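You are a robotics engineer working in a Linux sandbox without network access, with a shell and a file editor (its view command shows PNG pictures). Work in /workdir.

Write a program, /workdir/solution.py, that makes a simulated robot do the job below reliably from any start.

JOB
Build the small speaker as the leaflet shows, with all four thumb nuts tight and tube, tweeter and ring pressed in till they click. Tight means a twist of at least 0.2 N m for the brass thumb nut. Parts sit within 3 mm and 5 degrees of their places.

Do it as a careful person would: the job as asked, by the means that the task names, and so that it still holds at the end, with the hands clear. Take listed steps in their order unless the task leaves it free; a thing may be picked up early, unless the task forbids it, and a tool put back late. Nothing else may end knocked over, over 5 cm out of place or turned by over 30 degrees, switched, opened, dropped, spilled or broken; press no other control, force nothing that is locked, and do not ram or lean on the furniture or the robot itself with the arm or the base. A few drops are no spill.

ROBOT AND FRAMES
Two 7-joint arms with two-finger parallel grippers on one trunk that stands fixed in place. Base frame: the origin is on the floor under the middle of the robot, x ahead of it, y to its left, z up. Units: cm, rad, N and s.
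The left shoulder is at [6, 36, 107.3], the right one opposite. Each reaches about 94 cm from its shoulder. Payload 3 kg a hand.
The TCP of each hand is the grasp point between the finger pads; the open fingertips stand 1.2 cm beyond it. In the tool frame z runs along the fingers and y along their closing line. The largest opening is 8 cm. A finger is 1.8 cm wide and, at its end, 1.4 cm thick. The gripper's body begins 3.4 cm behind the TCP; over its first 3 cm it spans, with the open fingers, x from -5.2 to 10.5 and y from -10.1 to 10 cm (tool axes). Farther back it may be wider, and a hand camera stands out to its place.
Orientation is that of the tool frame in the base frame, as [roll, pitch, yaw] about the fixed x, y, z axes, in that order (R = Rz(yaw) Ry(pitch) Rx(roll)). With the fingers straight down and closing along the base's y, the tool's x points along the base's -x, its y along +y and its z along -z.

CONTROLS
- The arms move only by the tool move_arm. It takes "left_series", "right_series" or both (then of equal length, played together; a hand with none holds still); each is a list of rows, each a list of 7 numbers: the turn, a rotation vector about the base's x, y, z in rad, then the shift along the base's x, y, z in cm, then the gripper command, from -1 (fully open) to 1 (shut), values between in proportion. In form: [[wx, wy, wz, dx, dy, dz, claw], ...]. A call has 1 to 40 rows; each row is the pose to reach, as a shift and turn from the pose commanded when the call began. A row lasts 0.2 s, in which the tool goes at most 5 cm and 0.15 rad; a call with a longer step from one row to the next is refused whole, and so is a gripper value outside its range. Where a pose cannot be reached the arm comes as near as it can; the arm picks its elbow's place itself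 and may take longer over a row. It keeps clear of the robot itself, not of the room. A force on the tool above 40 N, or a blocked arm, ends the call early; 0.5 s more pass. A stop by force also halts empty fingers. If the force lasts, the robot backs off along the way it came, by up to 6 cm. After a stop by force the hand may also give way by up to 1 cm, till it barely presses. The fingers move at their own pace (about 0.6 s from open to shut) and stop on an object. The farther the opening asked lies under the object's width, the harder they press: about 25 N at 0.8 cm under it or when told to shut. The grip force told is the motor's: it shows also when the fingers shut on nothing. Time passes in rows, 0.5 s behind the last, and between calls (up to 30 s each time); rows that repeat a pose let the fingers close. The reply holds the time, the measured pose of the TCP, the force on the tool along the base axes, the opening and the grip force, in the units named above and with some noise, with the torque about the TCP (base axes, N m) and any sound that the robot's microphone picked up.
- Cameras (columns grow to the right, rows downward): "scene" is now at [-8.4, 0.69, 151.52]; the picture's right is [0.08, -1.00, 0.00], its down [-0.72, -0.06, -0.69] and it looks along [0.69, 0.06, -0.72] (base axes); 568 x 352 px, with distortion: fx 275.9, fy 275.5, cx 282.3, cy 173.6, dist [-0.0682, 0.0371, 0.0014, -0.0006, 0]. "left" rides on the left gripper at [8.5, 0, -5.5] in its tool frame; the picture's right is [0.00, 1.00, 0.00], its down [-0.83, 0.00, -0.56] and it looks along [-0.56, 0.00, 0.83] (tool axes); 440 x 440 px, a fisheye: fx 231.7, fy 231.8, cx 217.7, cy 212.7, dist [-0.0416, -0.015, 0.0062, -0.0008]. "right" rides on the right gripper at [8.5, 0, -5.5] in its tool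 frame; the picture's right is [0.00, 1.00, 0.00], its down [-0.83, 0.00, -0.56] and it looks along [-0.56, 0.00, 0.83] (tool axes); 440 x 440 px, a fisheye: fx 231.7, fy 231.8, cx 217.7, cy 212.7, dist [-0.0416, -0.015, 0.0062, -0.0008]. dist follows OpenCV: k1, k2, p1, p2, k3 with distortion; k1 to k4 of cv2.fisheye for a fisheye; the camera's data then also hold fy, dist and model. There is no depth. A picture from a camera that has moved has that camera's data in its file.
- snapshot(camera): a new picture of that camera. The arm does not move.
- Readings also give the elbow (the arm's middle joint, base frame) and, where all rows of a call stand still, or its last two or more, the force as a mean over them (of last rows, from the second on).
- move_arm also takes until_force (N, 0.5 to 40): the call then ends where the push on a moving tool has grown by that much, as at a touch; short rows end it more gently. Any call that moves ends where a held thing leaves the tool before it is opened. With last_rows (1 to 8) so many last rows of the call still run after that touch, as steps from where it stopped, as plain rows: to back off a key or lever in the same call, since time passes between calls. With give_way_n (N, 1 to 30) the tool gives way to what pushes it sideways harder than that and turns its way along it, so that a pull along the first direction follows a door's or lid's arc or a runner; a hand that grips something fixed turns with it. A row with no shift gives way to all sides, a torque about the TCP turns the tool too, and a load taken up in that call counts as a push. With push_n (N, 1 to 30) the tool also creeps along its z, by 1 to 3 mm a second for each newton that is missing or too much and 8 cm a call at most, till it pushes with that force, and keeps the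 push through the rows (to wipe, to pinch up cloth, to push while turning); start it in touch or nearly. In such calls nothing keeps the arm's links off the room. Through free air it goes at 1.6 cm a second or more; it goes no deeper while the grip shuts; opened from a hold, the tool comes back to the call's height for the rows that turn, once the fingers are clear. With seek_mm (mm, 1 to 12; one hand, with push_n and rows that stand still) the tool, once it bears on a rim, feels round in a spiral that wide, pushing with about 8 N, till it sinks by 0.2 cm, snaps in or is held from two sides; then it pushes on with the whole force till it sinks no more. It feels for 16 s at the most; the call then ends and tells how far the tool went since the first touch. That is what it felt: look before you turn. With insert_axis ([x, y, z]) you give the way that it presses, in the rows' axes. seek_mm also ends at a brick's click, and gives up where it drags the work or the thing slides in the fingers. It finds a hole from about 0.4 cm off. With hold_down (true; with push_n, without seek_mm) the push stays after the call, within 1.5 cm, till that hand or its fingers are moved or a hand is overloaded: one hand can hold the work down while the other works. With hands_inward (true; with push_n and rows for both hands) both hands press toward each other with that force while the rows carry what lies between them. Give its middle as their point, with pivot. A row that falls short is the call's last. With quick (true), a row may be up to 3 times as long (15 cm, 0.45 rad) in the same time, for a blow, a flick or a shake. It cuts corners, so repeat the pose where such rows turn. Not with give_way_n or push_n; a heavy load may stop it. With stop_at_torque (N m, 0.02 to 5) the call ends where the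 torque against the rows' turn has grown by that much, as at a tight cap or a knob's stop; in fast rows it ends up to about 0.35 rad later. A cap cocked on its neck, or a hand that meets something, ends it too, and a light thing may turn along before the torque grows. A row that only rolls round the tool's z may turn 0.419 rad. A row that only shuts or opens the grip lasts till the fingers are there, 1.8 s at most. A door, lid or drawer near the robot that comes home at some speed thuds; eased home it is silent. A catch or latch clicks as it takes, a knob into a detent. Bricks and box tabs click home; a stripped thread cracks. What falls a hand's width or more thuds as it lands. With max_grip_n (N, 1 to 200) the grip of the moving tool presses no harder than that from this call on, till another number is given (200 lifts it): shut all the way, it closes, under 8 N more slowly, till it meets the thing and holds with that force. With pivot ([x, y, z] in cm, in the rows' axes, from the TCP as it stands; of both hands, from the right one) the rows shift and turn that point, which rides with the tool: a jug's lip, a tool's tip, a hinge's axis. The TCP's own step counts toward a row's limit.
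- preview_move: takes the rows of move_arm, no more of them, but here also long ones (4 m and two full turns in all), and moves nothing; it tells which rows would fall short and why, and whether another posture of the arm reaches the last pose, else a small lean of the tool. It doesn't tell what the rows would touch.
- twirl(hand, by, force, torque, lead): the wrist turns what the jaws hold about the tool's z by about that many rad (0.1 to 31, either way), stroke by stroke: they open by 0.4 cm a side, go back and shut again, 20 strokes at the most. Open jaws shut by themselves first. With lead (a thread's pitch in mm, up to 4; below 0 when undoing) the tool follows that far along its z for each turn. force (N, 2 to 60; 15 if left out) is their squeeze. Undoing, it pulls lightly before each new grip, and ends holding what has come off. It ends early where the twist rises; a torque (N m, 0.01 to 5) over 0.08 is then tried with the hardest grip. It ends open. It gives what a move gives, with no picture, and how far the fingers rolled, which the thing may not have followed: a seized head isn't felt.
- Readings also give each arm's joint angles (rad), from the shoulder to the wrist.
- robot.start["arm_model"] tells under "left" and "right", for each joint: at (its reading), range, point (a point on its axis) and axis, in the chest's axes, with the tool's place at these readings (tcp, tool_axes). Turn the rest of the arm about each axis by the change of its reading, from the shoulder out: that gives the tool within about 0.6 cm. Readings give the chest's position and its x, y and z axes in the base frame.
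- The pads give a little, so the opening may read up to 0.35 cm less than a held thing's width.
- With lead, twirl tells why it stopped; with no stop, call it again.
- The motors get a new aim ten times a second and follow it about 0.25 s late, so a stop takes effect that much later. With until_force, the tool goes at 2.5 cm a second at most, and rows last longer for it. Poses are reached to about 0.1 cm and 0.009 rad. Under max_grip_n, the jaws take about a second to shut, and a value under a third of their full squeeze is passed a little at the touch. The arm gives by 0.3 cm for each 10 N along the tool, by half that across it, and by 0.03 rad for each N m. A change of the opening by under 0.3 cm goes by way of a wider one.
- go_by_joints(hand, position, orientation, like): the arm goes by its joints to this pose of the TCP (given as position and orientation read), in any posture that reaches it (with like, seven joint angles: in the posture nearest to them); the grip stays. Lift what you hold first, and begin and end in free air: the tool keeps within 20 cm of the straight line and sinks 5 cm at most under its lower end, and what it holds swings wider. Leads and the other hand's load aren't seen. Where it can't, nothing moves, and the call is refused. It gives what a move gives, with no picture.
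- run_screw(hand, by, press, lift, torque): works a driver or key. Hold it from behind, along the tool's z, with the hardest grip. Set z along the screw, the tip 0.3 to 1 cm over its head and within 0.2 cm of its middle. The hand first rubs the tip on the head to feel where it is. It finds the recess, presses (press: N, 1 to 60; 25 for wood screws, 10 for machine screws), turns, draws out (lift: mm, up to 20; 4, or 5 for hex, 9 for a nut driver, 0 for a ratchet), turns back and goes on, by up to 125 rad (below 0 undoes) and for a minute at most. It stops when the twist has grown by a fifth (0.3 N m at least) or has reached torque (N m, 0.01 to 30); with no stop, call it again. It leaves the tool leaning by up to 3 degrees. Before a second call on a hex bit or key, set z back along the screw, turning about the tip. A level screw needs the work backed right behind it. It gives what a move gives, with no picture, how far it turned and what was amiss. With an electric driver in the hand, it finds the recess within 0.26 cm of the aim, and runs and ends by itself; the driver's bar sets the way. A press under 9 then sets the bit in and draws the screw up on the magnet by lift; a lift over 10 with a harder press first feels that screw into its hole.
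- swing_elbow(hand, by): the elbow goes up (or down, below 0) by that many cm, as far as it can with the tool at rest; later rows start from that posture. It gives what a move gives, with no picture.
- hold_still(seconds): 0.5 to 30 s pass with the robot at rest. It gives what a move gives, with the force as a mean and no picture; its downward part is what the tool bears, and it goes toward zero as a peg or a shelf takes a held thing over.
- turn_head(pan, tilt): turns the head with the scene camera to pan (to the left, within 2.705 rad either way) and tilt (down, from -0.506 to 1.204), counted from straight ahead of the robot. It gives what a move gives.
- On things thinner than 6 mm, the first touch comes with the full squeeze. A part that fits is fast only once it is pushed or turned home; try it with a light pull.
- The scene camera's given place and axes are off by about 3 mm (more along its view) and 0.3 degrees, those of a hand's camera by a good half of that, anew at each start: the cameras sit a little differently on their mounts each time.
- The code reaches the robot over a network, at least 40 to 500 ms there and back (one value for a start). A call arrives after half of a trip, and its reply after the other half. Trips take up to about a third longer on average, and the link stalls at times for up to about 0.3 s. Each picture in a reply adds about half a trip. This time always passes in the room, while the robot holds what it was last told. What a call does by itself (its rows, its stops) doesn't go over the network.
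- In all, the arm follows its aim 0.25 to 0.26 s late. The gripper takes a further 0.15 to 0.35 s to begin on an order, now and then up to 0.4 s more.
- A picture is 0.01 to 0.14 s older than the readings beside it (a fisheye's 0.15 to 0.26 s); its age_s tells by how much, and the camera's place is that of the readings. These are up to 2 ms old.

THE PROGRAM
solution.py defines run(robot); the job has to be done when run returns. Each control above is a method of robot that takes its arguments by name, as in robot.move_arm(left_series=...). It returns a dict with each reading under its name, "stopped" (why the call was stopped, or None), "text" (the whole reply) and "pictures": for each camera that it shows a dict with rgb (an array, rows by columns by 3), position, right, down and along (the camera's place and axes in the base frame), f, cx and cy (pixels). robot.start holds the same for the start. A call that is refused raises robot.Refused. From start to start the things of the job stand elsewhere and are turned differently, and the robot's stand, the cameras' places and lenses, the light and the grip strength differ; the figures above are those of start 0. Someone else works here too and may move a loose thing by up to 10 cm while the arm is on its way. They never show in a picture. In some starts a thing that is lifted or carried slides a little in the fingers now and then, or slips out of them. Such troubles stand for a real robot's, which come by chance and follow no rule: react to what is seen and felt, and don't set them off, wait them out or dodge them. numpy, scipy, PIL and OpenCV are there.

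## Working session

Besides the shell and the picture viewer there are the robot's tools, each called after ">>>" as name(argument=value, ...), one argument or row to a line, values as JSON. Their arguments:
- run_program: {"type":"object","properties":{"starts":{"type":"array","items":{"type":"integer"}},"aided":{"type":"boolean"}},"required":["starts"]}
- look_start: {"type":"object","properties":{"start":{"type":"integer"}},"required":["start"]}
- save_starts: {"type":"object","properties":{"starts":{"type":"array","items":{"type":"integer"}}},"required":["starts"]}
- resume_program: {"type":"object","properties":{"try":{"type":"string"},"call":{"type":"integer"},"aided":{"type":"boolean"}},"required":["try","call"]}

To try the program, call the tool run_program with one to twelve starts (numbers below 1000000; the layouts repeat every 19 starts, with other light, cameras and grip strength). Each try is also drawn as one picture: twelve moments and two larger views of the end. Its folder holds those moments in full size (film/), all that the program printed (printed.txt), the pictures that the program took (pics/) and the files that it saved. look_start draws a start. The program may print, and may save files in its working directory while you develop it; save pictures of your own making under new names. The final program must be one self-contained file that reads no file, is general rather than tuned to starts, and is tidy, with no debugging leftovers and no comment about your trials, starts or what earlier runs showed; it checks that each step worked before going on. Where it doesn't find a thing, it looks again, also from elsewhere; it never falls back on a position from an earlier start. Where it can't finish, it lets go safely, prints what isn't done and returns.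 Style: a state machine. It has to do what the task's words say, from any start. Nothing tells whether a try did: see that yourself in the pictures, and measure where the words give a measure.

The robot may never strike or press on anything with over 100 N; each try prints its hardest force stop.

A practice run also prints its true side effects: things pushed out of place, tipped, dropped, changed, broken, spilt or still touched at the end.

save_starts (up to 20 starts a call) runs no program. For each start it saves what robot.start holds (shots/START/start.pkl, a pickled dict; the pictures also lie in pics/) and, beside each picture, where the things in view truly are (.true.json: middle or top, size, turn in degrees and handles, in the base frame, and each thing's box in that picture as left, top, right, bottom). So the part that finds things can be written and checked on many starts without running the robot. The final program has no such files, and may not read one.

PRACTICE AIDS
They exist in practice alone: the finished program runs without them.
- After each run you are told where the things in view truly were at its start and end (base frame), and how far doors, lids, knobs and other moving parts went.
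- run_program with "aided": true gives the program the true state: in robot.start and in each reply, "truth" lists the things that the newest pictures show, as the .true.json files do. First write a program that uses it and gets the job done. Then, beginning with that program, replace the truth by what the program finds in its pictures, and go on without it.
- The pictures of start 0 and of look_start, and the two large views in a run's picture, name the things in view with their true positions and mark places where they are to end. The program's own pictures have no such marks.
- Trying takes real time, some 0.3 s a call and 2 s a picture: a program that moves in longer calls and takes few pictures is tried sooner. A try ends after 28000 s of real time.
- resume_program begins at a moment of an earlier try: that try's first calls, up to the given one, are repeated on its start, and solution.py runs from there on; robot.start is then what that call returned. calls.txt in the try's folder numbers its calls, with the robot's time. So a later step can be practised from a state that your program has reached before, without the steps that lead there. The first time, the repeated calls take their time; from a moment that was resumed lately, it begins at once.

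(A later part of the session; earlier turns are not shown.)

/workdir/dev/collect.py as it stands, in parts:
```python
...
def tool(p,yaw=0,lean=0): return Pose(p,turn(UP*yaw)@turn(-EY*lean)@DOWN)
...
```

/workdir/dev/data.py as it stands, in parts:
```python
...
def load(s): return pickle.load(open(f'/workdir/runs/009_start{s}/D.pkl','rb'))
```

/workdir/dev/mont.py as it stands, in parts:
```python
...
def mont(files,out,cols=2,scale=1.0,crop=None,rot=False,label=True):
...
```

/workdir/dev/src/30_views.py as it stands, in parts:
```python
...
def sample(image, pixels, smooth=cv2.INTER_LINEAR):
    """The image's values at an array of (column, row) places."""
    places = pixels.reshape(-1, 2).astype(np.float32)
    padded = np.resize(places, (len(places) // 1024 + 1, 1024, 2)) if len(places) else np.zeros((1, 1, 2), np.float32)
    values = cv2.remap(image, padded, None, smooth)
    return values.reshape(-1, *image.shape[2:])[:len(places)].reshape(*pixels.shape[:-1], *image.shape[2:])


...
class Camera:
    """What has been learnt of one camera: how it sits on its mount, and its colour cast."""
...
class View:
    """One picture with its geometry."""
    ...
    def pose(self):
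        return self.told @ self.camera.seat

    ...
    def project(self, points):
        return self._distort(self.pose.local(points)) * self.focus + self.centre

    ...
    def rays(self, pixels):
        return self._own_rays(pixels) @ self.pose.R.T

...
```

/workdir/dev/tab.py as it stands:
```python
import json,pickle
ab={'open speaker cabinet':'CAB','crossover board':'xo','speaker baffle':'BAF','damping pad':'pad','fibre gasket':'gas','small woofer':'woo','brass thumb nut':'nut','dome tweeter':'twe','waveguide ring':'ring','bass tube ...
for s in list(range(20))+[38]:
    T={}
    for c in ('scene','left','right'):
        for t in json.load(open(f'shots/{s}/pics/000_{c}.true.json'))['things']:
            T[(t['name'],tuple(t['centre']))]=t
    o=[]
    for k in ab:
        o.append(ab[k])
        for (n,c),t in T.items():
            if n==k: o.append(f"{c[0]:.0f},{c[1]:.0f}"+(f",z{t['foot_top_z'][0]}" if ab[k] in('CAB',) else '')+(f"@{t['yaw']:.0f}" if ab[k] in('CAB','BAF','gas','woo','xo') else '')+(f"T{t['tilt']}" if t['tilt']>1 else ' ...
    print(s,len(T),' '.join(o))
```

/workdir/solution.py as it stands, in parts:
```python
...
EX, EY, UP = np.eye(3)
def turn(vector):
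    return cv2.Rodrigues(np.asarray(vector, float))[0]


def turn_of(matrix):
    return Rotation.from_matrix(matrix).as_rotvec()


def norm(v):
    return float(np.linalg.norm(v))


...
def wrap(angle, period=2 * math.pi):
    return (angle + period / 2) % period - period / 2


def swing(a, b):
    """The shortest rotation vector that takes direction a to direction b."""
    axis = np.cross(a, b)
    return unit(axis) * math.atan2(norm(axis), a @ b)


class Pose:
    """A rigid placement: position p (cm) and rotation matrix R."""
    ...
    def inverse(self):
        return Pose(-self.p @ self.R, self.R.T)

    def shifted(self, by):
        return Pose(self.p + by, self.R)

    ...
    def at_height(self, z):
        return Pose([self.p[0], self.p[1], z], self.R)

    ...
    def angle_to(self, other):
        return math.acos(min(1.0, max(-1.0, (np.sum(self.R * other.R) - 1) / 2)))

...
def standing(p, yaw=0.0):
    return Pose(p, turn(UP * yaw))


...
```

```bash
cd /workdir/dev; cat lib.py ed.py x_base.py collect.py data.py cal.py parts.py t_close.py; python tab.py | head -80
```

```text
import glob as _g, pickle, time
exec(compile(''.join(open(f).read() for f in sorted(_g.glob('/workdir/dev/src/*.py'))),'SRC','exec'))
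np.set_printoptions(precision=3,suppress=True,linewidth=200)
from scipy.spatial.transform import Rotation
from mont import mont
def draw(view,bodies,others=(),size=300,pad=10,text='',crop=None):
    T=[Trace(view,s,p,others).measure(2) for s,p in bodies]
    px=view.project(bodies[0][1](bodies[0][0].creases[0])); px=np.clip(px,0,view.rgb.shape[1::-1]); c=(px.min(0)+px.max(0))/2; h=(px.max(0)-px.min(0)).max()/2+pad
    if crop: c=np.array(crop[:2]);h=crop[2]
    k=size/2/h*(-1 if view.fisheye else 1); M=np.array([[k,0,size/2-k*c[0]],[0,k,size/2-k*c[1]]])
    im=cv2.warpAffine((255*(view.rgb[:,:,::-1]/255)**0.75).astype(np.uint8),M,(size,size),flags=cv2.INTER_CUBIC)
    for t in T:
        for q,s in zip(t.pixels@M[:,:2].T+M[:,2],t.support()):
            u,v=int(round(q[0])),int(round(q[1]))
            if 0<=u<size and 0<=v<size: im[v:v+2,u:u+1]=(0,255,0) if s>0.4 else (255,0,255)
    cv2.putText(im,text,(2,11),0,0.4,(0,255,255))
    return im
import glob
def sub(a,b,n=1):
    hit=[f for f in glob.glob('/workdir/dev/src/*.py') if a in open(f).read()]
    assert len(hit)>=1,('NOT FOUND',a[:70])
    tot=sum(open(f).read().count(a) for f in hit); assert n==0 or tot==n,('COUNT',tot,a[:70])
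    for f in hit: s=open(f).read().replace(a,b); open(f,'w').write(s)
def span(a,z,b):
    hit=[f for f in glob.glob('/workdir/dev/src/*.py') if a in open(f).read()]
    assert len(hit)==1,('FILES',hit,a[:70]); s=open(hit[0]).read(); assert s.count(a)==1,('MANY',a[:70])
    i=s.index(a); j=s.index(z,i+len(a)) if z else len(s); open(hit[0],'w').write(s[:i]+b+s[j:])
import numpy as np, cv2, time, pickle, os, sys
from scipy.spatial.transform import Rotation as Ro
R0=np.diag([-1.,1,-1])
def rz(a): return Ro.from_rotvec([0,0,a]).as_matrix()
def ry(a): return Ro.from_rotvec([0,a,0]).as_matrix()
def rx(a): return Ro.from_rotvec([a,0,0]).as_matrix()
CAM=np.array([8.5,0,-5.5])
class X:
    def __init__(s,robot):
        s.r=robot; s.last=robot.start; s.claw={'left':-1,'right':-1}; s.n=0
    def pose(s,h): return np.array(s.last[h+'_position'],float),Ro.from_euler('xyz',s.last[h+'_orientation']).as_matrix()
    def go(s,h,p,R=None,claw=None,v=4.0,hold=0,say=False,**k):
        p0,Ra=s.pose(h)
        if R is None: R=Ra
        if claw is not None: s.claw[h]=claw
        w=Ro.from_matrix(R@Ra.T).as_rotvec(); d=np.array(p)-p0
        n=int(max(1,np.ceil(np.linalg.norm(d)/v),np.ceil(np.linalg.norm(w)/0.14)))
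        rows=[[*map(float,w*i/n),*map(float,d*i/n),s.claw[h]] for i in list(range(1,n+1))+[n]*hold]
        s.last=s.r.move_arm(**{h+'_series':rows},**k)
        if say or s.last['stopped']: print(s.last['text'])
        return s.last
    def cam(s,h,c,R): 
        s.go(h,np.array(c)-R@CAM,R); return s.snap(h)
    def snap(s,c):
        r=s.r.snapshot(camera=c); s.n+=1
        return r
import pickle
DOWN=np.diag([-1.,1,-1]); SH={'left':np.array([6,36,107.3]),'right':np.array([6,-36,107.3])}; CAM=np.array([8.5,0,-5.5])
def tool(p,yaw=0,lean=0): return Pose(p,turn(UP*yaw)@turn(-EY*lean)@DOWN)
def stretch(h,P):
    F=P.p-20.7*P.axis-SH[h]; a=F@P.axis; return math.hypot(a,norm(F-a*P.axis)-8.8)
def run(robot):
    st={'r':robot.start}; D=[]; rng=np.random.default_rng(int(robot.start['left_position'][0]*100)); TR={}
    def pose(h): return Pose(st['r'][h+'_position'],Rotation.from_euler('xyz',st['r'][h+'_orientation']).as_matrix())
    def go(h,*W):
        a=P0=pose(h); rows=[]
        for P in W:
            n=int(max(1,np.ceil(norm(P.p-a.p)/4),np.ceil(a.angle_to(P)/0.14)))
            for i in range(1,n+1):
                q=a.toward(P,i/n); rows.append([*map(float,turn_of(q.R@P0.R.T)),*map(float,q.p-P0.p),-1])
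            a=P
        st['r']=r=robot.move_arm(**{h+'_series':rows+rows[-1:]})
        if r['stopped']: print(r['stopped'])
    def snap(c,tag,goal=None):
        r=robot.snapshot(camera=c); p=r['pictures'][c]; p['tag']=tag; p['truth']=r['truth']; p['reading']={k:v for k,v in st['r'].items() if k not in('pictures','text','truth','arm_model')}
        if goal: p['goal']=(goal.p,goal.R)
        D.append(p); return r['truth']
    go('left',tool([42,40,108])); go('right',tool([42,-40,108])); T=snap('scene','scene')
    cab=np.array([t for t in T if 'cabinet' in t['name']][0]['centre']); baf=np.array([t for t in T if 'baffle' in t['name']][0]['centre'])
    for h,s in (('left',1),('right',-1)):
        for yaw,lean,off in [(0,-0.45,(0,0,21)),(0,0.15,(-14,0,19)),(-1.3*s,-0.2,(-2,6*s,21)),(-2.6*s,-0.2,(6,3*s,22)),(-0.5*s,0,(6,0,24))]:
            P=tool([0,0,0],yaw,lean); P=P.shifted(baf+off-P(CAM)); go(h,P); snap(h,'calib',P)
        for dx,dy,z in [(-12,20,100),(-3,33,99),(-12,44,100),(-21,33,102)]:
            P=tool([cab[0]+dx,cab[1]+s*dy,z]); go(h,P); snap(h,'survey',P)
        for i,t in enumerate(T):
            c=np.array(t['centre'])
            if (c[1]-cab[1])*s<3: continue
            az=math.atan2(c[1]-36*s,c[0]-6); yaw=az+rng.uniform(-0.5,0.5)
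            z=max(t['foot_top_z'][1]+4.5,84 if abs(c[1]-cab[1])<28 and c[0]>cab[0]-16 else 81)
            first=True
            for off in ([4,4*s,3.5],[0,0,0]):
                p=np.array([c[0],c[1],z])+turn(UP*yaw)@off
                for lean in np.arange(0,0.8,0.05):
                    P=tool(p+UP*lean*6,yaw,lean)
                    if stretch(h,P)<70.5: break
                a=pose(h)
                go(h,*([a.at_height(max(a.p[2],88)),P.at_height(max(88,P.p[2]))] if first else []),P); first=False; snap(h,('part',t['name'],t['centre']),P)
        go(h,pose(h).shifted([-3,0,10]),tool([42,40*s,108]))
    pickle.dump(D,open('D.pkl','wb'))
import pickle,glob,numpy as np
ST=[0,20,41,61,81,101,121,146,166,182,202,217]
def load(s): return pickle.load(open(f'/workdir/runs/009_start{s}/D.pkl','rb'))
from lib import *; from data import *
out={}; E=[]; RR=[]
for s in ST:
    D=load(s); T=D[0]['truth']
    for h,P in (('left',[p for p in D if p['tag']=='calib'][:5]),('right',[p for p in D if p['tag']=='calib'][5:])):
        cam=Camera(); V=[View(p,cam,8.0) for p in P]; V=[v for v,p in zip(V,P) if norm(v.tool.p-p['goal'][0])<0.5]
        B=[(S,standing([*t['centre'][:2],t['foot_top_z'][0]],math.radians(t['yaw']+90))) for S,n in((CABINET,'cabinet'),(BAFFLE,'baffle')) for t in T if n in t['name']]
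        Q=calibrate(cam,V,B); E.append([*(Q[0].p-B[0][1].p),*(Q[1].p-B[1][1].p),*cam.seat.p,*turn_of(cam.seat.R)*57.3])
        out[s,h]=(cam.seat.p,cam.seat.R,[(q.p,q.R) for q in Q])
        for k,(S,q) in enumerate(zip((CABINET,BAFFLE),Q)):
          for v in V:
            t=Trace(v,S,q).measure(3); w,su=t.match(np.zeros(len(t.points)),1.0); j=np.abs(t.offset-w[:,None]).argmin(1)
            RR.append(np.c_[np.full(len(w),k),q.local(t.points),t.rate@q.R,w,su,t.light[np.arange(len(j)),j]])
print(np.mean(E,0),np.std(E,0),sep='\n'); pickle.dump(out,open('cal.pkl','wb'))
RR=np.vstack(RR)
def dims(S,R):
    P,G,w,su,li=R[:,1:4],R[:,4:7],R[:,7],R[:,8],R[:,9]; cols=[np.tanh(li*5)]; N=[]
    for k,(kind,st,x,y,z0,z1,a,b) in enumerate(S.shapes):
        d=P-[x,y,0]; inz=(d[:,2]>z0-1e-3)&(d[:,2]<z1+1e-3)
        if kind:
            f=(d[:,2]-z0)/(z1-z0); r=np.hypot(d[:,0],d[:,1])+1e-9; on=inz&(abs(r-a-(b-a)*f)<1e-3); gr=(G[:,0]*d[:,0]+G[:,1]*d[:,1])/r
            ca,cb=(on*gr,0*gr) if a==b else (on*gr*(1-f),on*gr*f)
        else:
            ins=inz&(abs(d[:,0])<a+1e-3)&(abs(d[:,1])<b+1e-3); oa=ins&(abs(abs(d[:,0])-a)<1e-3); ob=ins&(abs(abs(d[:,1])-b)<1e-3); on=oa|ob
            ca,cb=oa*G[:,0]*np.sign(d[:,0]),ob*G[:,1]*np.sign(d[:,1])
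        cols+=[on*G[:,0]*(x!=0),on*G[:,1]*(y!=0),on*G[:,2]*(abs(d[:,2]-z0)<1e-3),on*G[:,2]*(abs(d[:,2]-z1)<1e-3),ca,cb]; N.append(su[on].sum())
    A=np.array(cols).T; x=np.linalg.solve((A.T*su)@A+np.eye(A.shape[1])*np.r_[1e9,np.ones(A.shape[1]-1)*300],(A.T*su)@w)
    print('bias',x[0].round(2),'rms',np.sqrt(np.average(w**2,weights=su)).round(2),np.sqrt(np.average((w-A@x)**2,weights=su)).round(2))
    for k,s in enumerate(S.shapes): print(' ',k,s[1],int(N[k]),' '.join('%.2f'%q for q in np.array(s[2:])+x[1+6*k:7+6*k]))
if __name__=='__main__': dims(CABINET,RR[RR[:,0]==0]); dims(BAFFLE,RR[RR[:,0]==1])
from lib import *; from data import *
C=pickle.load(open('cal.pkl','rb'))
K={'crossover':BOARD,'pad':PAD,'gasket':GASKET,'woofer':WOOFER,'nut':NUT,'tweeter':TWEETER,'ring':RING,'tube':TUBE}
def cases(ST=ST):
    for s in ST:
        D=load(s); cams={}
        for h in ('left','right'):
            cams[h]=Camera(); cams[h].seat=Pose(*C[s,h][:2])
        cy=C[s,'left'][2][0][0][1]
        if 'balance' in globals():
            for i,h in enumerate(cams): balance(cams[h],[View(p,cams[h],8.0) for p in D if p['tag']=='calib'][5*i:5*i+5],Pose(*C[s,h][2][1]))
        P=[p for p in D if p['tag'][0]=='part']
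        for a,b in zip(P[::2],P[1::2]):
            _,n,c=a['tag']; h='left' if c[1]>cy else 'right'
            t=[t for t in b['truth'] if t['name']==n and norm(np.array(t['centre'])-c)<0.3]
            if not t: continue
            k=[k for k in K if k in n.split()][0]
            yield s,h,k,t[0],[View(a,cams[h],8.0),View(b,cams[h],8.0)],[(S,Pose(*q)) for S,q in zip((CABINET,BAFFLE),C[s,h][2])]
if __name__=='__main__':
    src=open('cal.py').read(); exec(src[src.index('def dims'):src.index("if __name__")])
    RR={k:[] for k in K}; E={k:[] for k in K}; L=[]; FP={}
    for s,h,k,t,V,O in cases():
        if t['tilt']>1: continue
        S=K[k]; p0=standing([*t['centre'][:2],t['foot_top_z'][0]],math.radians(t['yaw']+90))
        q=fit(S,p0,V,O,stiffness((1,1,0.003),(0.001,0.001,0.3)),reaches=(4,2.5,2)); E[k].append([*(q.p-p0.p),edge_support(S,q,V,O)]); FP[s,k,tuple(t['centre'])]=(q.p,q.R)
        if s==41 and len(L)<16 and k not in [l[0] for l in L]: L+=[(k,draw(V[1],[(S,q)],O,400))]
        for v in V:
            t=Trace(v,S,q,O).measure(4); w,su=t.match(np.zeros(len(t.points)),1.3); j=np.abs(t.offset-w[:,None]).argmin(1)
            RR[k].append(np.c_[0*w,q.local(t.points),t.rate@q.R,w,su,t.light[np.arange(len(j)),j]])
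    for k in K: print(k,np.mean(E[k],0),np.std(E[k],0)); dims(K[k],np.vstack(RR[k]))
    mont([l[1] for l in L],'/tmp/m.png',4); pickle.dump(FP,open('fp.pkl','wb'))
from parts import *
import sys,collections
half=int(sys.argv[1]); R=collections.defaultdict(list); L=[]
for s,h,k,t,V,O in cases(ST[half::2]):
    kind=KINDS['board' if k=='crossover' else k]; c=np.array(t['centre'])
    if k in('gasket','pad','woofer') and len(R[k])>=4: continue
    t0=time.time(); sp=blobs(kind,V,np.array([c[0]+0.7,c[1]-0.6,73.6]),3.5,O)
    if not sp: print('noblob',s,k); continue
    b=identify(kind,sp[0],V,O); e=b.pose(kind.solid.middle)-c; dt=math.degrees(b.pose.tilt)-t['tilt']
    R[k].append([norm(e),abs(dt),b.edges,b.colour,time.time()-t0,norm((sp[0]-c)[:2])])
    if norm(e)>0.35 or abs(dt)>4: print(s,k,t['tilt'],e,round(dt),'%.2f %.2f'%(b.edges,b.colour)); L.append(draw(V[1],[(kind.solid,b.pose)],O,200,text=f'{s} {k}'))
for k in R: print(k,np.mean(R[k],0),np.min(R[k],0)[2:4],np.max(R[k],0)[[0,1,5]])
mont(L or [np.zeros((9,9,3),np.uint8)],f'/tmp/m{half}.png',8)Traceback (most recent call last):
  File "/workdir/dev/tab.py", line 6, in <module>
    for t in json.load(open(f'shots/{s}/pics/000_{c}.true.json'))['things']:
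                       ~~~~^^^^^^^^^^^^^^^^^^^^^^^^^^^^^^^^^^^^^
FileNotFoundError: [Errno 2] No such file or directory: 'shots/0/pics/000_scene.true.json'
```

View /workdir/start0/pics/000_scene.png

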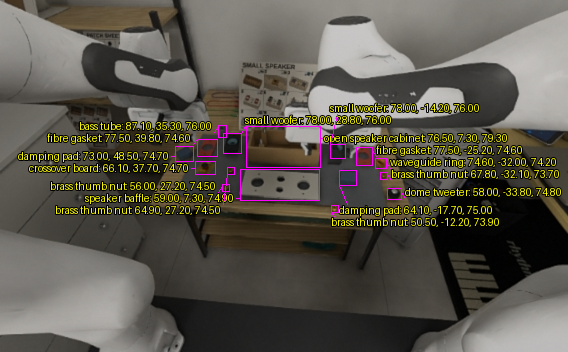

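```bash
cd /workdir; ls runs; ls runs/006_start9/pics | head -40; cat dev/mont.py
```

```text
002_start0
004_start1
005_start1
006_start9
007_start9
008_start1
008_start6
009_start0
009_start101
009_start121
009_start146
009_start166
009_start182
009_start20
009_start202
009_start217
009_start41
009_start61
009_start81
010_start0
000_left.json
000_left.png
000_right.json
000_right.png
000_scene.json
000_scene.png
005_right.json
005_right.png
007_right.json
007_right.png
010_right.json
010_right.png
012_right.json
012_right.png
014_right.json
014_right.png
017_right.json
017_right.png
019_right.json
019_right.png
021_right.json
021_right.png
024_right.json
024_right.png
import sys, cv2, numpy as np
def mont(files,out,cols=2,scale=1.0,crop=None,rot=False,label=True):
    ims=[]
    for f in files:
        im=cv2.imread(f) if isinstance(f,str) else f
        if crop: im=im[crop[1]:crop[3],crop[0]:crop[2]]
        if rot: im=im[::-1,::-1]
        im=cv2.resize(im,None,fx=scale,fy=scale,interpolation=cv2.INTER_CUBIC if scale>=1 else cv2.INTER_AREA)
        if label and isinstance(f,str): cv2.putText(im,'/'.join(f.split('/')[-3:]).replace('/pics',''),(3,12),0,0.4,(0,255,255),1)
        ims.append(im)
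    h=max(i.shape[0] for i in ims); w=max(i.shape[1] for i in ims)
    rows=(len(ims)+cols-1)//cols
    M=np.zeros((rows*h,cols*w,3),np.uint8)
    for k,i in enumerate(ims): M[k//cols*h:k//cols*h+i.shape[0],k%cols*w:k%cols*w+i.shape[1]]=i
    cv2.imwrite(out,M)
if __name__=='__main__':
    import argparse
    a=argparse.ArgumentParser(); a.add_argument('files',nargs='+'); a.add_argument('-o',default='/tmp/m.png'); a.add_argument('-c',type=int,default=2); a.add_argument('-s',type=float,default=1); a.add_argument('-k',default=None); a.add_argument('-r',action='store_true')
    g=a.parse_args(); mont(g.files,g.o,min(g.c,len(g.files)),g.s,[int(x) for x in g.k.split(',')] if g.k else None,g.r)
```

```bash
cd /workdir; python dev/mont.py runs/006_start9/pics/00[5-9]_right.png runs/006_start9/pics/01*_right.png runs/006_start9/pics/02*_right.png -c 3 -r; python dev/tab.py | head -80
```

```text
0 16 CAB 76,7,z73.8@-90 xo 66,38@79 BAF 59,7@-90 pad 73,48T7 64,-18 gas 78,40@-90 78,-25@-90 woo 78,29@-87 78,-14@-93 nut 65,27 56,27 68,-32 50,-12T18 twe 58,-34 ring 75,-32T14 tube 87,35
1 16 CAB 82,-8,z73.8@-90 xo 60,33@-29T7 BAF 64,-8@-90 pad 72,24 72,-29 gas 82,25@-90 82,-40@-90 woo 86,15@-106 86,-30@75 nut 55,-1 74,32T90 74,-50 58,-44 twe 61,-51 ring 73,-39 tube 86,34
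2 16 CAB 82,7,z73.8@-90 xo 59,47@121T9 BAF 64,7@-90 pad 71,32 73,-12 gas 82,40@-90 82,-25@-90 woo 83,29@-87 83,-14@-93 nut 60,40 70,25 55,-31 61,-35 twe 70,-35 ring 71,-25 tube 69,49
3 16 CAB 82,2,z73.8@-90 xo 87,44@-6 BAF 64,2@-90 pad 72,31 68,-19 gas 82,35@-90 82,-30@-90 woo 74,23@93 84,-22@82 nut 57,21 59,44 56,-22T42 57,-31 twe 69,-36 ring 83,-38 tube 58,37
4 16 CAB 76,2,z73.8@-90 xo 65,43@159T7 BAF 59,2@-90 pad 64,30 65,-19 gas 78,35@-90 78,-30@-90 woo 76,25@95 78,-19@-93 nut 50,24 52,44 50,-17T90 56,-40 twe 63,-27 ring 63,-36T17 tube 52,35
5 16 CAB 81,-4,z73.8@-89 xo 64,40@-160 BAF 63,-5@-89 pad 69,14 72,-40 gas 81,28@-89 82,-37@-89 woo 82,17@-86 80,-26@-175 nut 76,34T36 56,23 55,-37T49 74,-34 twe 58,-23 ring 66,-27 tube 82,39T82
6 16 CAB 82,-3,z73.8@-90 xo 61,31@-74 BAF 64,-3@-90 pad 66,18 60,-36 gas 82,30@-90 82,-35@-90 woo 83,19@-87 83,-24@-93 nut 56,22T46 60,41 73,-23 60,-44 twe 87,-44 ring 69,-38 tube 82,39
7 16 CAB 72,-3,z73.8@-90 xo 61,39@-130T6 BAF 54,-3@-90 pad 50,17 51,-24 gas 72,30@-90 72,-35@-90 woo 71,21@108 69,-24@-56 nut 54,28 68,38 45,-29 56,-38 twe 72,-44 ring 52,-45 tube 74,39
8 16 CAB 78,-2,z73.8@-90 xo 66,36@-93T12 BAF 60,-2@-90 pad 74,39T7 56,-22 gas 78,30@-90 79,-35@-90 woo 79,19@-87 66,-25@96 nut 65,22 54,27 49,-46 83,-44 twe 68,-44 ring 65,-33 tube 54,34
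9 16 CAB 72,-8,z73.8@-90 xo 58,23@95 BAF 54,-8@-90 pad 48,12 62,-28 gas 72,25@-90 72,-40@-90 woo 82,23@179 77,-31@-109 nut 64,35 53,35 59,-39 48,-31 twe 63,-50 ring 48,-42 tube 61,13
10 16 CAB 76,-3,z73.8@-90 xo 66,30@-4 BAF 59,-3@-90 pad 69,38T7 64,-29 gas 78,30@-90 78,-35@-90 woo 78,19@-87 78,-24@-93 nut 56,40 56,26 51,-33T37 66,-46 twe 66,-40 ring 56,-45 tube 67,22
11 16 CAB 72,-8,z73.8@-90 xo 56,30@145T11 BAF 54,-8@-90 pad 59,17 60,-29 gas 72,25@-90 72,-40@-90 woo 75,16@-118 70,-30@-5 nut 66,35 52,21 45,-25T16 49,-37 twe 46,-49 ring 58,-44 tube 47,28
12 16 CAB 82,2,z73.8@-90 xo 69,38@-70 BAF 64,2@-90 pad 69,23 76,-16 gas 82,35@-90 82,-30@-90 woo 83,24@-87 86,-21@-2 nut 60,36 57,44 62,-22 56,-26T39 twe 63,-39 ring 70,-41 tube 78,45
13 16 CAB 76,2,z73.8@-90 xo 60,32@-75 BAF 59,2@-90 pad 63,23 54,-39T7 gas 78,35@-90 78,-30@-90 woo 81,24@99 78,-19@-93 nut 72,28 62,41T36 84,-39 89,-27T90 twe 66,-38T61 ring 66,-24 tube 54,44
14 16 CAB 72,2,z73.8@-90 xo 72,45@-55 BAF 54,2@-90 pad 62,26 58,-41 gas 72,35@-90 72,-30@-90 woo 73,24@-87 75,-19@-65 nut 46,26T40 61,40 57,-16 52,-38 twe 74,-38 ring 63,-29 tube 54,45T82
15 16 CAB 82,7,z73.8@-90 xo 60,46@15T11 BAF 64,7@-90 pad 73,49 70,-14 gas 82,40@-90 82,-25@-90 woo 83,29@-87 83,-14@-93 nut 73,39 66,31 56,-18T38 67,-21 twe 66,-36 ring 70,-27 tube 71,30
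16 16 CAB 76,6,z73.8@-91 xo 66,42@156 BAF 59,6@-91 pad 65,27 64,-16 gas 78,38@-91 77,-27@-91 woo 78,27@-88 78,-16@-94 nut 87,24 55,34 59,-30 54,-26 twe 65,-25 ring 52,-33T16 tube 59,42
17 16 CAB 76,-13,z73.8@-90 xo 82,29@144T6 BAF 59,-13@-90 pad 62,30 67,-38 gas 78,20@-90 78,-45@-90 woo 78,9@-87 81,-38@92 nut 57,18 53,10 61,-55 71,-54 twe 55,-32 ring 58,-44 tube 74,30
18 16 CAB 76,-3,z73.8@-90 xo 67,28@-141 BAF 59,-3@-90 pad 63,18 64,-43T8 gas 78,30@-90 78,-35@-90 woo 76,18@97 83,-26@-113 nut 53,19 56,23 53,-24 53,-45 twe 60,-31 ring 60,-23 tube 55,34
19 16 CAB 76,7,z73.8@-90 xo 66,38@79 BAF 59,7@-90 pad 73,48T7 64,-18 gas 78,40@-90 78,-25@-90 woo 78,29@-87 78,-14@-93 nut 65,27 56,27 68,-32 50,-12T18 twe 58,-34 ring 75,-32T14 tube 87,35
38 16 CAB 76,7,z73.8@-90 xo 66,38@79 BAF 59,7@-90 pad 73,48T7 64,-18 gas 78,40@-90 78,-25@-90 woo 78,29@-87 78,-14@-93 nut 65,27 56,27 68,-32 50,-12T18 twe 58,-34 ring 75,-32T14 tube 87,35
```

View /tmp/m.png

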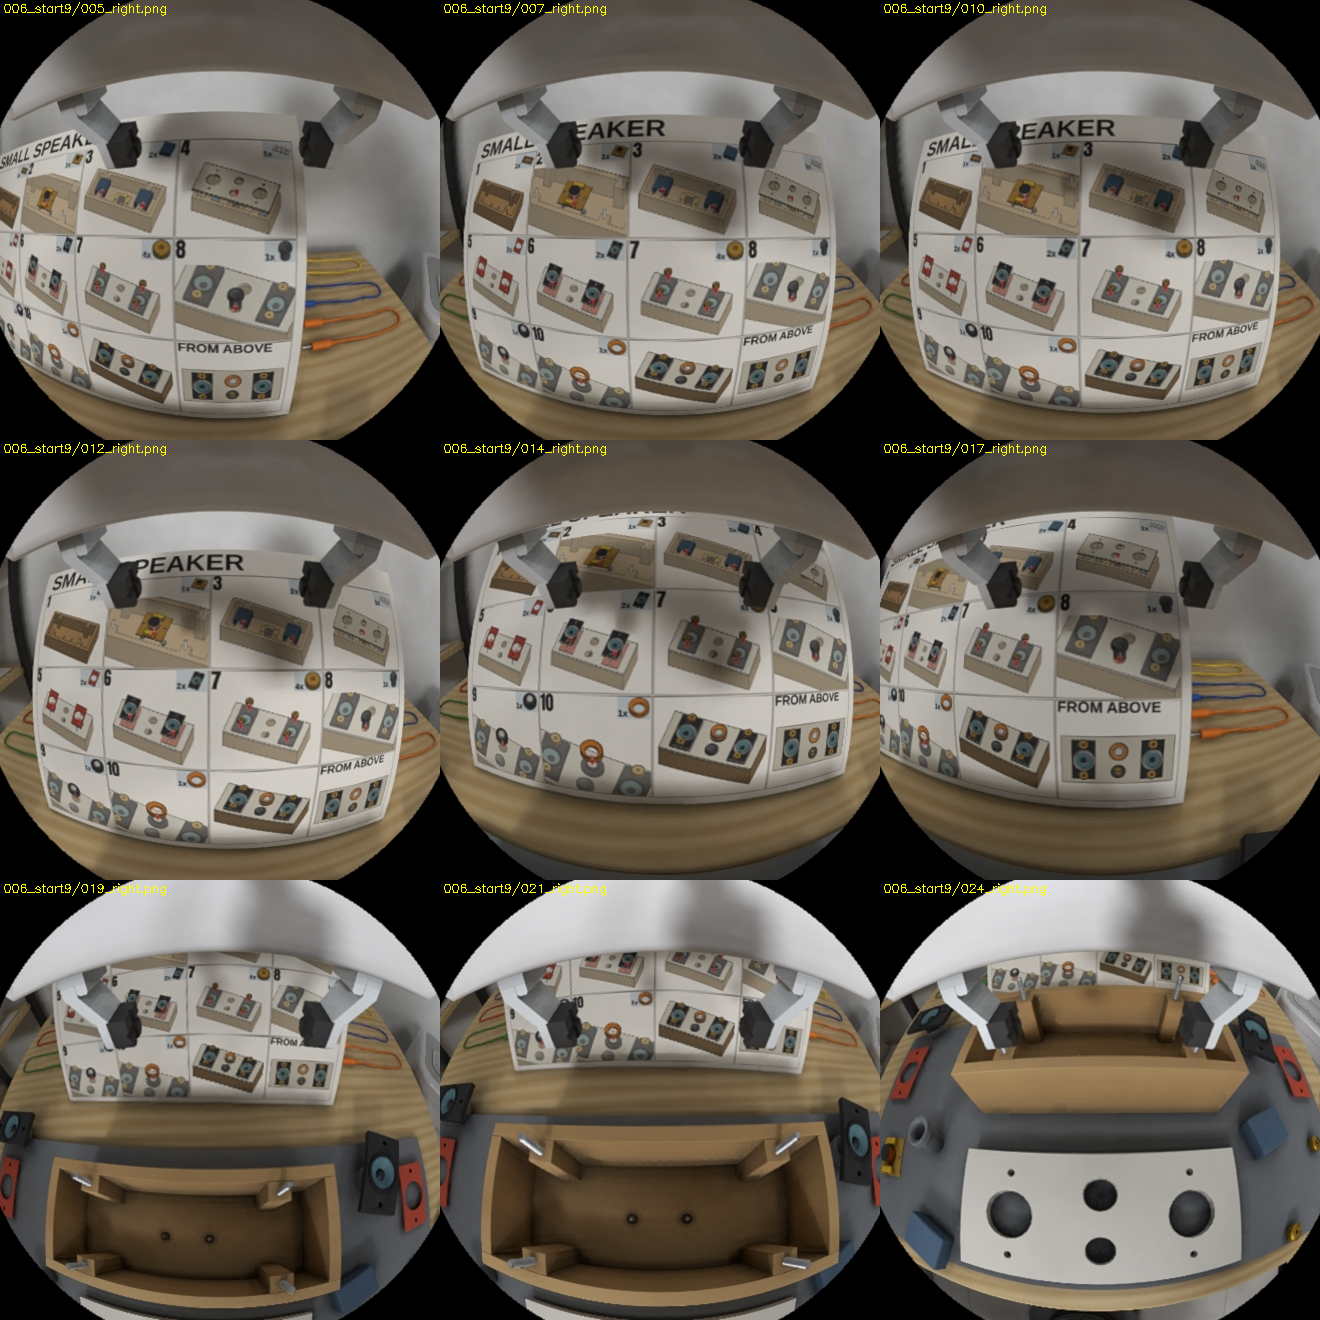

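```bash
cd /workdir; cat > /tmp/leaf.py <<'E'
import sys; sys.path.insert(0,'/workdir/dev')
from lib import *
import json
V=[]
for n in ('005','007','010','012'):
    j=json.load(open(f'/workdir/runs/006_start9/pics/{n}_right.json')); j['rgb']=cv2.imread(f'/workdir/runs/006_start9/pics/{n}_right.png')[:,:,::-1]
    V.append(View(j,Camera())); print(V[-1].pose.p,V[-1].pose.axis,V[-1].tool.p,V[-1].tool.axis)
# triangulate panel 3 centre
px=[(439-126,439-205),(439-(686-440),439-201),(439-(1136-880),439-200),(439-266,439-(614-440))]
A=np.zeros((3,3));b=np.zeros(3)
for v,p in zip(V,px):
    d=v.rays(np.array(p,float)); M=np.eye(3)-np.outer(d,d); A+=M;b+=M@v.pose.p
c=np.linalg.solve(A,b); print(c)
up=np.array([math.sin(0.47),0,math.cos(0.47)])
u,w=np.meshgrid(np.linspace(-6,6,600),np.linspace(5,-5,500))
P=c+u[...,None]*-EY+w[...,None]*up
mont([sample(v.rgb,v.project(P),cv2.INTER_CUBIC)[:,:,::-1].copy() for v in V],'/tmp/m.png',2)
E
python /tmp/leaf.py; cat shots/9/pics/000_scene.true.json | head -c 1500
```

```text
[ 82.09 -21.18  97.69] [ 0.912 -0.    -0.409] [ 92.212 -21.166  97.464] [ 0.524 -0.002 -0.851]
[ 81.81 -10.15  97.94] [ 0.912  0.002 -0.41 ] [ 91.932 -10.123  97.709] [ 0.524  0.001 -0.852]
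[81.54 -9.21 97.94] [ 0.912  0.003 -0.41 ] [91.661 -9.178 97.707] [ 0.524  0.001 -0.852]
[81.23 -8.37 97.4 ] [ 0.912  0.002 -0.409] [91.352 -8.342 97.174] [ 0.524  0.001 -0.852]
[100.688 -12.303  92.195]
{"time_s": 0.0, "things": [{"name": "open speaker cabinet", "centre": [71.5, -7.7, 79.3], "size": [28.0, 12.5, 11.0], "yaw": -90.0, "tilt": 0, "foot_top_z": [73.8, 84.8], "box": [230, 124, 310, 171]}, {"name": "crossover board", "centre": [57.9, 22.9, 74.7], "size": [6.0, 5.8, 1.8], "yaw": 95.0, "tilt": 0, "foot_top_z": [73.8, 75.6], "box": [175, 184, 193, 200]}, {"name": "speaker baffle", "centre": [54.0, -7.7, 74.9], "size": [28.0, 12.5, 0.9], "yaw": -90.0, "tilt": 0, "foot_top_z": [74.5, 75.4], "box": [232, 171, 320, 210]}, {"name": "damping pad", "centre": [48.5, 11.6, 75.0], "size": [4.8, 5.8, 2.5], "yaw": 159.0, "tilt": 0, "foot_top_z": [73.8, 76.3], "box": [205, 200, 228, 218]}, {"name": "fibre gasket", "centre": [72.5, 24.8, 74.6], "size": [5.8, 10.4, 0.3], "yaw": -90.0, "tilt": 0, "foot_top_z": [74.5, 74.8], "box": [172, 150, 191, 172]}, {"name": "small woofer", "centre": [82.3, 22.8, 76.0], "size": [5.8, 10.4, 4.5], "yaw": 179.0, "tilt": 0, "foot_top_z": [73.8, 78.3], "box": [172, 130, 201, 148]}, {"name": "damping pad", "centre": [61.8, -27.6, 75.0], "size": [4.8, 5.8, 2.5], "yaw": 19.0, "tilt": 0, "foot_top_z": [73.8, 76.3], "box": [317, 159, 338, 175]}, {"name": "fibre gasket", "centre": [72.5, -40.2, 74.6], "size": [5.8, 10.4, 0.3], "yaw": -90.0, "tilt": 0, "foot_top_z": [74.5, 74.8], "box": [341, 135, 362, 155]}, {"name": "small woofer", "centre": [76.7, -31.0, 76.0], "size": [5.8, 10.4, 4.5], "yaw": -109.0, "tilt": 0, "foot_top_z": [73.8, 78.3], "box": [318, 1
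```

View /tmp/m.png

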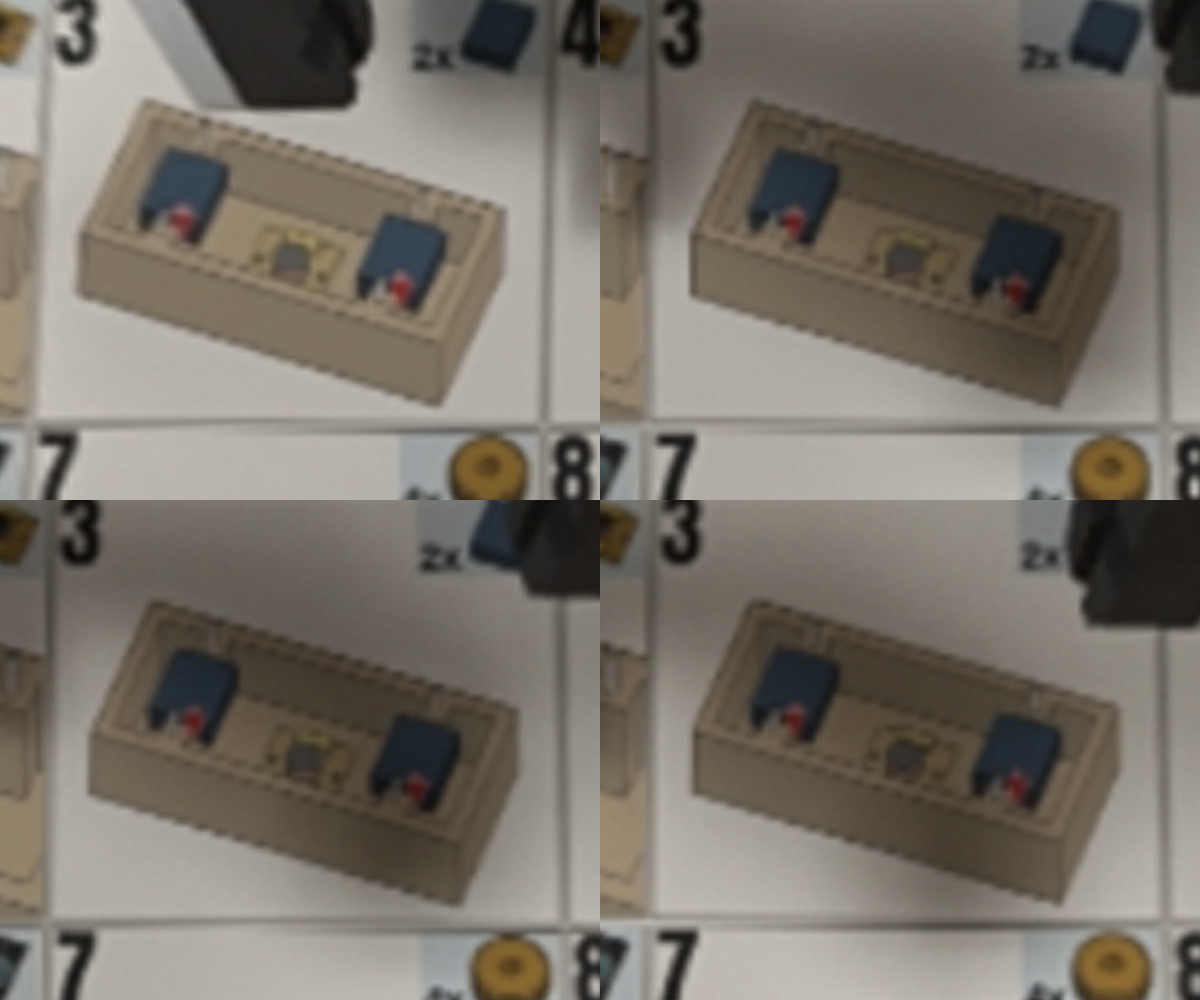

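```bash
cd /workdir/dev
cat > src/60_arms.py <<'E'
# ---------------------------------------------------------------- the arms

DOWN = np.diag([-1.0, 1.0, -1.0])
REACH = 71.2  # cm from the shoulder to the wrist, a little short of the stretched arm


class Trouble(Exception):
    """A step did not go as it should."""


def tool_pose(p, yaw=0.0, lean=(0, 0, 0)):
    """Fingers down, turned by yaw, then leaned by a level rotation vector."""
    return Pose(p, turn(lean) @ turn(UP * yaw) @ DOWN)


class Arm:
    """One arm with its gripper and its camera."""

    def __init__(self, robot, readings, side):
        self.robot = robot
        self.readings = readings
        self.side = side
        self.sign = 1 if side == "left" else -1
        self.shoulder = np.array([6.0, 36.0 * self.sign, 107.3])
        self.camera = Camera()
        self.opening = 8.0

    @property
    def pose(self):
        roll, pitch, yaw = self.readings[self.side + "_orientation"]
        return Pose(self.readings[self.side + "_position"], turn(UP * yaw) @ turn(EY * pitch) @ turn(EX * roll))

    @property
    def gap(self):
        return self.readings[self.side + "_finger_gap"]

    @property
    def force(self):
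        return np.array(self.readings[self.side + "_force"], float)

    def call(self, control, **arguments):
        reply = getattr(self.robot, control)(**arguments)
        self.readings.update((key, value) for key, value in reply.items() if key != "pictures")
        return reply

    def lean_and_yaw(self, pose):
        """The tool's lean, and its yaw as the wrist has to turn for it."""
        lean = swing(-UP, pose.axis)
        middle = -0.95 * self.sign
        return lean, middle + wrap(Pose(R=turn(-lean) @ pose.R @ DOWN).yaw - middle)

    def stretch(self, pose):
        wrist = pose.p - 20.7 * pose.axis - self.shoulder
        along = wrist @ pose.axis
        return math.hypot(along, norm(wrist - along * pose.axis) - 8.8)

    def way(self, start, goals, pace=4.0):
        """Poses from the start through the goals, one for each row."""
        poses = []
        for a, b in zip([start, *goals], goals):
            (lean_a, yaw_a), (lean_b, yaw_b) = self.lean_and_yaw(a), self.lean_and_yaw(b)
            angle = norm(lean_b - lean_a) + abs(yaw_b - yaw_a)
            count = max(1, math.ceil(norm(b.p - a.p) / pace), math.ceil(angle / min(0.14, pace / 8)))
            poses += [tool_pose(a.p + (b.p - a.p) * s, yaw_a + (yaw_b - yaw_a) * s, lean_a + (lean_b - lean_a) * s)
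                      for s in np.arange(1, count + 1) / count]
        return poses

    def rows(self, poses):
        """As many of the poses as one call takes."""
        start = self.pose
        near = itertools.takewhile(lambda pose: start.angle_to(pose) < 2.9, poses[:40])
        return {self.side + "_series": [[*turn_of(pose.R @ start.R.T).tolist(), *(pose.p - start.p).tolist(),
                                         1 - float(self.opening) / 4] for pose in near]}

    def move(self, *goals, pace=4.0, rest=0, **options):
        """Go through the goals; the reply of the last call, which may have been stopped."""
        poses = self.way(self.pose, goals, pace)
        poses += poses[-1:] * rest
        while True:
            rows = self.rows(poses)
            reply = self.call("move_arm", **rows, **options)
            poses = poses[len(rows[self.side + "_series"]):]
            if reply["stopped"] or not poses:
                return reply

    def grip(self, opening, **options):
        self.opening = min(8.0, max(0.0, opening))
        return self.move(self.pose, **options)

    def look(self):
        return View(self.robot.snapshot(camera=self.side)["pictures"][self.side], self.camera, self.gap)


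E
cat > xlib.py <<'E'
import pickle
np.set_printoptions(precision=2,suppress=True,linewidth=200)
class X:
    def __init__(s,robot):
        s.robot=robot; s.rd={k:v for k,v in robot.start.items() if k!='pictures'}
        if 'left_position' not in s.rd: s.rd.update(robot.hold_still(seconds=0.5))
        s.L=Arm(robot,s.rd,'left'); s.R=Arm(robot,s.rd,'right')
        for a in (s.L,s.R): a.opening=a.gap if s.rd[a.side+'_gripper_force']<3 else 0
    def truth(s,cam='scene'):
        s.T=s.robot.snapshot(camera=cam)['truth']; return s.T
    def get(s,name,near=None):
        c=[t for t in s.T if name in t['name']]
        if near is not None: c.sort(key=lambda t:norm(np.array(t['centre'][:2])-near[:2]))
        t=c[0]; return standing([*t['centre'][:2],t['foot_top_z'][0]],math.radians(t['yaw']+90))
    def show(s,*names):
        for t in s.T:
            if any(n in t['name'] for n in names): print('  T',t['name'],t['centre'],t['yaw'],t['tilt'],t['foot_top_z'])
    def park(s,a): a.opening=8; a.move(a.pose.at_height(max(a.pose.p[2],96)),tool_pose([42,40*a.sign,108]))
    def say(s,tag,a,full=False):
        t=s.rd['text']; extra=[l for l in t.split('\n') if not l.startswith(('left_','right_','t:','chest','head','truth'))]
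        print(tag,a.pose.p,'F',a.force,'gap',a.gap,'g',s.rd[a.side+'_gripper_force'],'|'.join(extra)[:400])
    def pick(s,a,P,gz,width,yaw=None,extra=2.0,high=92,**k):
        yaw=wrap(P.yaw+0.3*a.sign,math.pi)-0.3*a.sign if yaw is None else yaw
        G=tool_pose(P.p+UP*gz,yaw); a.opening=min(8,width+extra)
        a.move(a.pose.at_height(max(a.pose.p[2],high)),G.at_height(high),G.shifted(UP*3)); a.move(G,pace=1); a.grip(0,**k); s.say('grip',a)
        rel=a.pose.inverse()@P; a.move(G.shifted(UP*2),pace=1); a.move(G.at_height(high),pace=3); return rel
E
cat > mk.sh <<'E'
#!/bin/bash
# experiment build: mk.sh script.py
cd /workdir/dev; cat src/[1-6]*.py xlib.py $1 > ../solution.py
E
cat > x1.py <<'E'
def run(robot):
    x=X(robot); L,R=x.L,x.R; x.park(L); x.park(R); x.truth(); C=x.get('cabinet')
    B=x.get('crossover'); P1=x.get('pad',np.array([60,30])); P2=x.get('pad',np.array([60,-40])); F=x.get('baffle')
    x.pick(L,B,2.1,2.6)
    G=tool_pose(C([0,0,1.6+2.1])); L.move(G.at_height(92),G.shifted(UP*3)); L.move(G.shifted(UP*1.5),pace=1); x.truth('left'); x.show('cross'); x.say('above',L)
    L.move(G.shifted(-UP*0.3),pace=0.1,until_force=3); x.say('touch',L); x.truth('left'); x.show('cross')
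    L.move(L.pose,rest=3,push_n=8,seek_mm=3); x.say('seek',L); x.truth('left'); x.show('cross')
    L.grip(4.5); L.move(L.pose.at_height(92),pace=2); x.truth('left'); x.show('cross','cabinet')
    # pad by drop
    x.pick(L,P1,2.9,4.8)
    G=tool_pose(C([0,8.3,6.8])); L.move(G.at_height(92),G.shifted(UP*5)); L.move(G,pace=0.5,until_force=3); x.say('pad',L); x.truth('left'); x.show('pad')
    L.grip(5.2); x.say('open',L); L.move(L.pose.at_height(92),pace=2); x.truth('left'); x.show('pad','cabinet'); x.park(L)
    # pad by push
    x.pick(R,P2,3.0,4.8)
    G=tool_pose(C([0,-6.2,4.4])); R.move(G.at_height(92),G.shifted(UP*7)); R.move(G,pace=0.3,until_force=3); x.say('pad',R); R.move(R.pose.shifted(UP*0.2)); x.truth('right'); x.show('pad')
    R.grip(5.6); R.move(R.pose.at_height(88),pace=2); x.truth('right'); x.show('pad','cabinet'); R.grip(8)
    G=tool_pose(C([0,2.0,3.9])); R.move(G.at_height(88)); R.move(G,pace=0.5,until_force=3); x.say('down',R); x.truth('right')
    for y in (1.0,0,-0.6):
        R.move(tool_pose(C([0,y,3.9])),pace=0.2); x.say('push',R); x.truth('right'); x.show('pad')
    R.move(G.shifted(-EY*1.5),G.at_height(92),pace=2); x.truth('right'); x.show('pad','cabinet','cross')
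E
chmod +x mk.sh; ./mk.sh x1.py
```

```text
(no output)
```

>>> run_program(
  starts=[9],
  aided=true,
)

```text
start 9: the program ran to its end; ended at 107 s after 54 calls; force stops 1, the hardest at 42 N; side effects: none; picture: runs/011_start9/film.png
truly, at the start (base frame, cm): open speaker cabinet middle [71.5, -7.7, 79.3], turned -90.0 degrees; crossover board middle [57.9, 22.9, 74.7], turned 95.0 degrees; speaker baffle middle [54.0, -7.7, 74.9], turned -90.0 degrees; damping pad middle [48.5, 11.6, 75.0], turned 159.0 degrees; fibre gasket middle [72.5, 24.8, 74.6], turned -90.0 degrees; small woofer middle [82.3, 22.8, 76.0], turned 179.0 degrees; damping pad middle [61.8, -27.6, 75.0], turned 19.0 degrees; fibre gasket middle [72.5, -40.2, 74.6], turned -90.0 degrees; small woofer middle [76.7, -31.0, 76.0], turned -109.0 degrees; brass thumb nut middle [63.7, 34.6, 73.7], turned 30.0 degrees; brass thumb nut middle [52.8, 34.7, 73.7], turned 131.0 degrees; brass thumb nut middle [59.2, -39.4, 74.5], turned 80.0 degrees; brass thumb nut middle [48.0, -31.4, 74.5], turned 149.0 degrees; dome tweeter middle [63.4, -49.6, 74.8], turned 15.0 degrees; waveguide ring middle [47.8, -42.0, 74.4], turned -84.0 degrees; bass tube middle [60.8, 12.6, 76.0], turned 147.0 degrees
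truly, at the end (base frame, cm): open speaker cabinet middle [71.2, -7.6, 79.3], turned -91.0 degrees; crossover board middle [71.1, -7.7, 76.3], turned 89.0 degrees; speaker baffle middle [54.0, -7.7, 74.9], turned -90.0 degrees; damping pad middle [71.2, -0.6, 76.2], turned 90.0 degrees; fibre gasket middle [72.5, 24.8, 74.6], turned -90.0 degrees; small woofer middle [82.3, 22.8, 76.0], turned 179.0 degrees; damping pad middle [65.2, -32.9, 75.0], turned 18.0 degrees; fibre gasket middle [72.5, -40.2, 74.6], turned -90.0 degrees; small woofer middle [76.7, -31.0, 76.0], turned -109.0 degrees; brass thumb nut middle [63.7, 34.6, 73.7], turned 30.0 degrees; brass thumb nut middle [52.8, 34.7, 73.7], turned 131.0 degrees; brass thumb nut middle [59.2, -39.4, 74.5], turned 80.0 degrees; brass thumb nut middle [48.0, -31.4, 74.5], turned 149.0 degrees; dome tweeter middle [63.4, -49.6, 74.8], turned 15.0 degrees; waveguide ring middle [47.8, -42.0, 74.4], turned -84.0 degrees; bass tube middle [60.8, 12.6, 76.0], turned 147.0 degrees
6.109, -1.047]
pad [71.42  0.54 80.5 ] F [ 0.7 -0.4  0. ] gap 4.72 g 36.2 left joints allow a turn about the tool's z of: [4.538, -1.745]
  T damping pad [71.4, 0.6, 78.8] 90.0 0 [77.5, 80.1]
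  T damping pad [61.8, -27.6, 75.0] 19.0 0 [73.8, 76.3]
open [71.42  0.63 80.55] F [-0.1 -0.3  0.2] gap 5.2 g 0.1 left joints allow a turn about the tool's z of: [4.538, -1.745]
  T open speaker cabinet [71.2, -7.6, 79.3] -91.0 0 [73.8, 84.8]
  T damping pad [71.4, 0.7, 76.2] 90.0 0 [75.0, 77.5]
  T damping pad [61.8, -27.6, 75.0] 19.0 0 [73.8, 76.3]
grip [ 61.84 -27.55  76.74] F [ 0.2 -0.9 -0.8] gap 0.0 g 27.8 right joints allow a turn about the tool's z of: [1.396, -5.76]
pad [ 71.6  -13.69  78.37] F [-0.9  0.6  2.6] gap 0.0 g 26.9 right joints allow a turn about the tool's z of: [2.094, -4.538]
  T damping pad [71.4, 0.7, 76.2] 90.0 0 [75.0, 77.5]
  T damping pad [65.2, -32.9, 75.0] 18.0 0 [73.8, 76.3]
  T open speaker cabinet [71.2, -7.6, 79.3] -91.0 0 [73.8, 84.8]
  T damping pad [71.4, 0.7, 76.2] 90.0 0 [75.0, 77.5]
  T damping pad [65.2, -32.9, 75.0] 18.0 0 [73.8, 76.3]
down [71.71 -5.64 78.69] F [-0.2  0.7  0. ] gap 7.97 g 0.1 right joints allow a turn about the tool's z of: [1.92, -4.538]|stopped in row 21 (right hand): the force on the tool changed by as much as was asked; the commanded pose now lies on the row's line, as far along as the tool got
push [71.6  -6.17 78.62] F [ 0.8  5.5 13.5] gap 7.97 g 0.0 right joints allow a turn about the tool's z of: [1.92, -4.538]
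  T damping pad [71.3, 0.2, 76.3] 90.0 2 [75.0, 77.6]
  T damping pad [65.2, -32.9, 75.0] 18.0 0 [73.8, 76.3]
push [71.61 -7.1  78.6 ] F [-3.5 11.7 28.6] gap 7.98 g 0.1 right joints allow a turn about the tool's z of: [1.92, -4.538]
  T damping pad [71.2, -0.7, 76.3] 90.0 2 [75.0, 77.7]
  T damping pad [65.2, -32.9, 75.0] 18.0 0 [73.8, 76.3]
push [71.59 -7.56 78.57] F [0.9 0.4 0.3] gap 7.97 g 0.0 right joints allow a turn about the tool's z of: [2.094, -4.538]|stops so far: 1, the hardest at 42 N|stopped in row 7 (right hand): the force on the tool passed its limit at 42 N (the readings are from after the stop); the commanded pose is now the measured one
  T damping pad [71.2, -0.8, 76.2] 90.0 0 [75.0, 77.5]
  T damping pad [65.2, -32.9, 75.0] 18.0 0 [73.8, 76.3]
  T open speaker cabinet [71.2, -7.6, 79.3] -91.0 0 [73.8, 84.8]
  T crossover board [71.1, -7.7, 76.3] 89.0 0 [75.4, 77.2]
  T damping pad [71.2, -0.6, 76.2] 90.0 0 [75.0, 77.5]
  T damping pad [65.2, -32.9, 75.0] 18.0 0 [73.8, 76.3]
```

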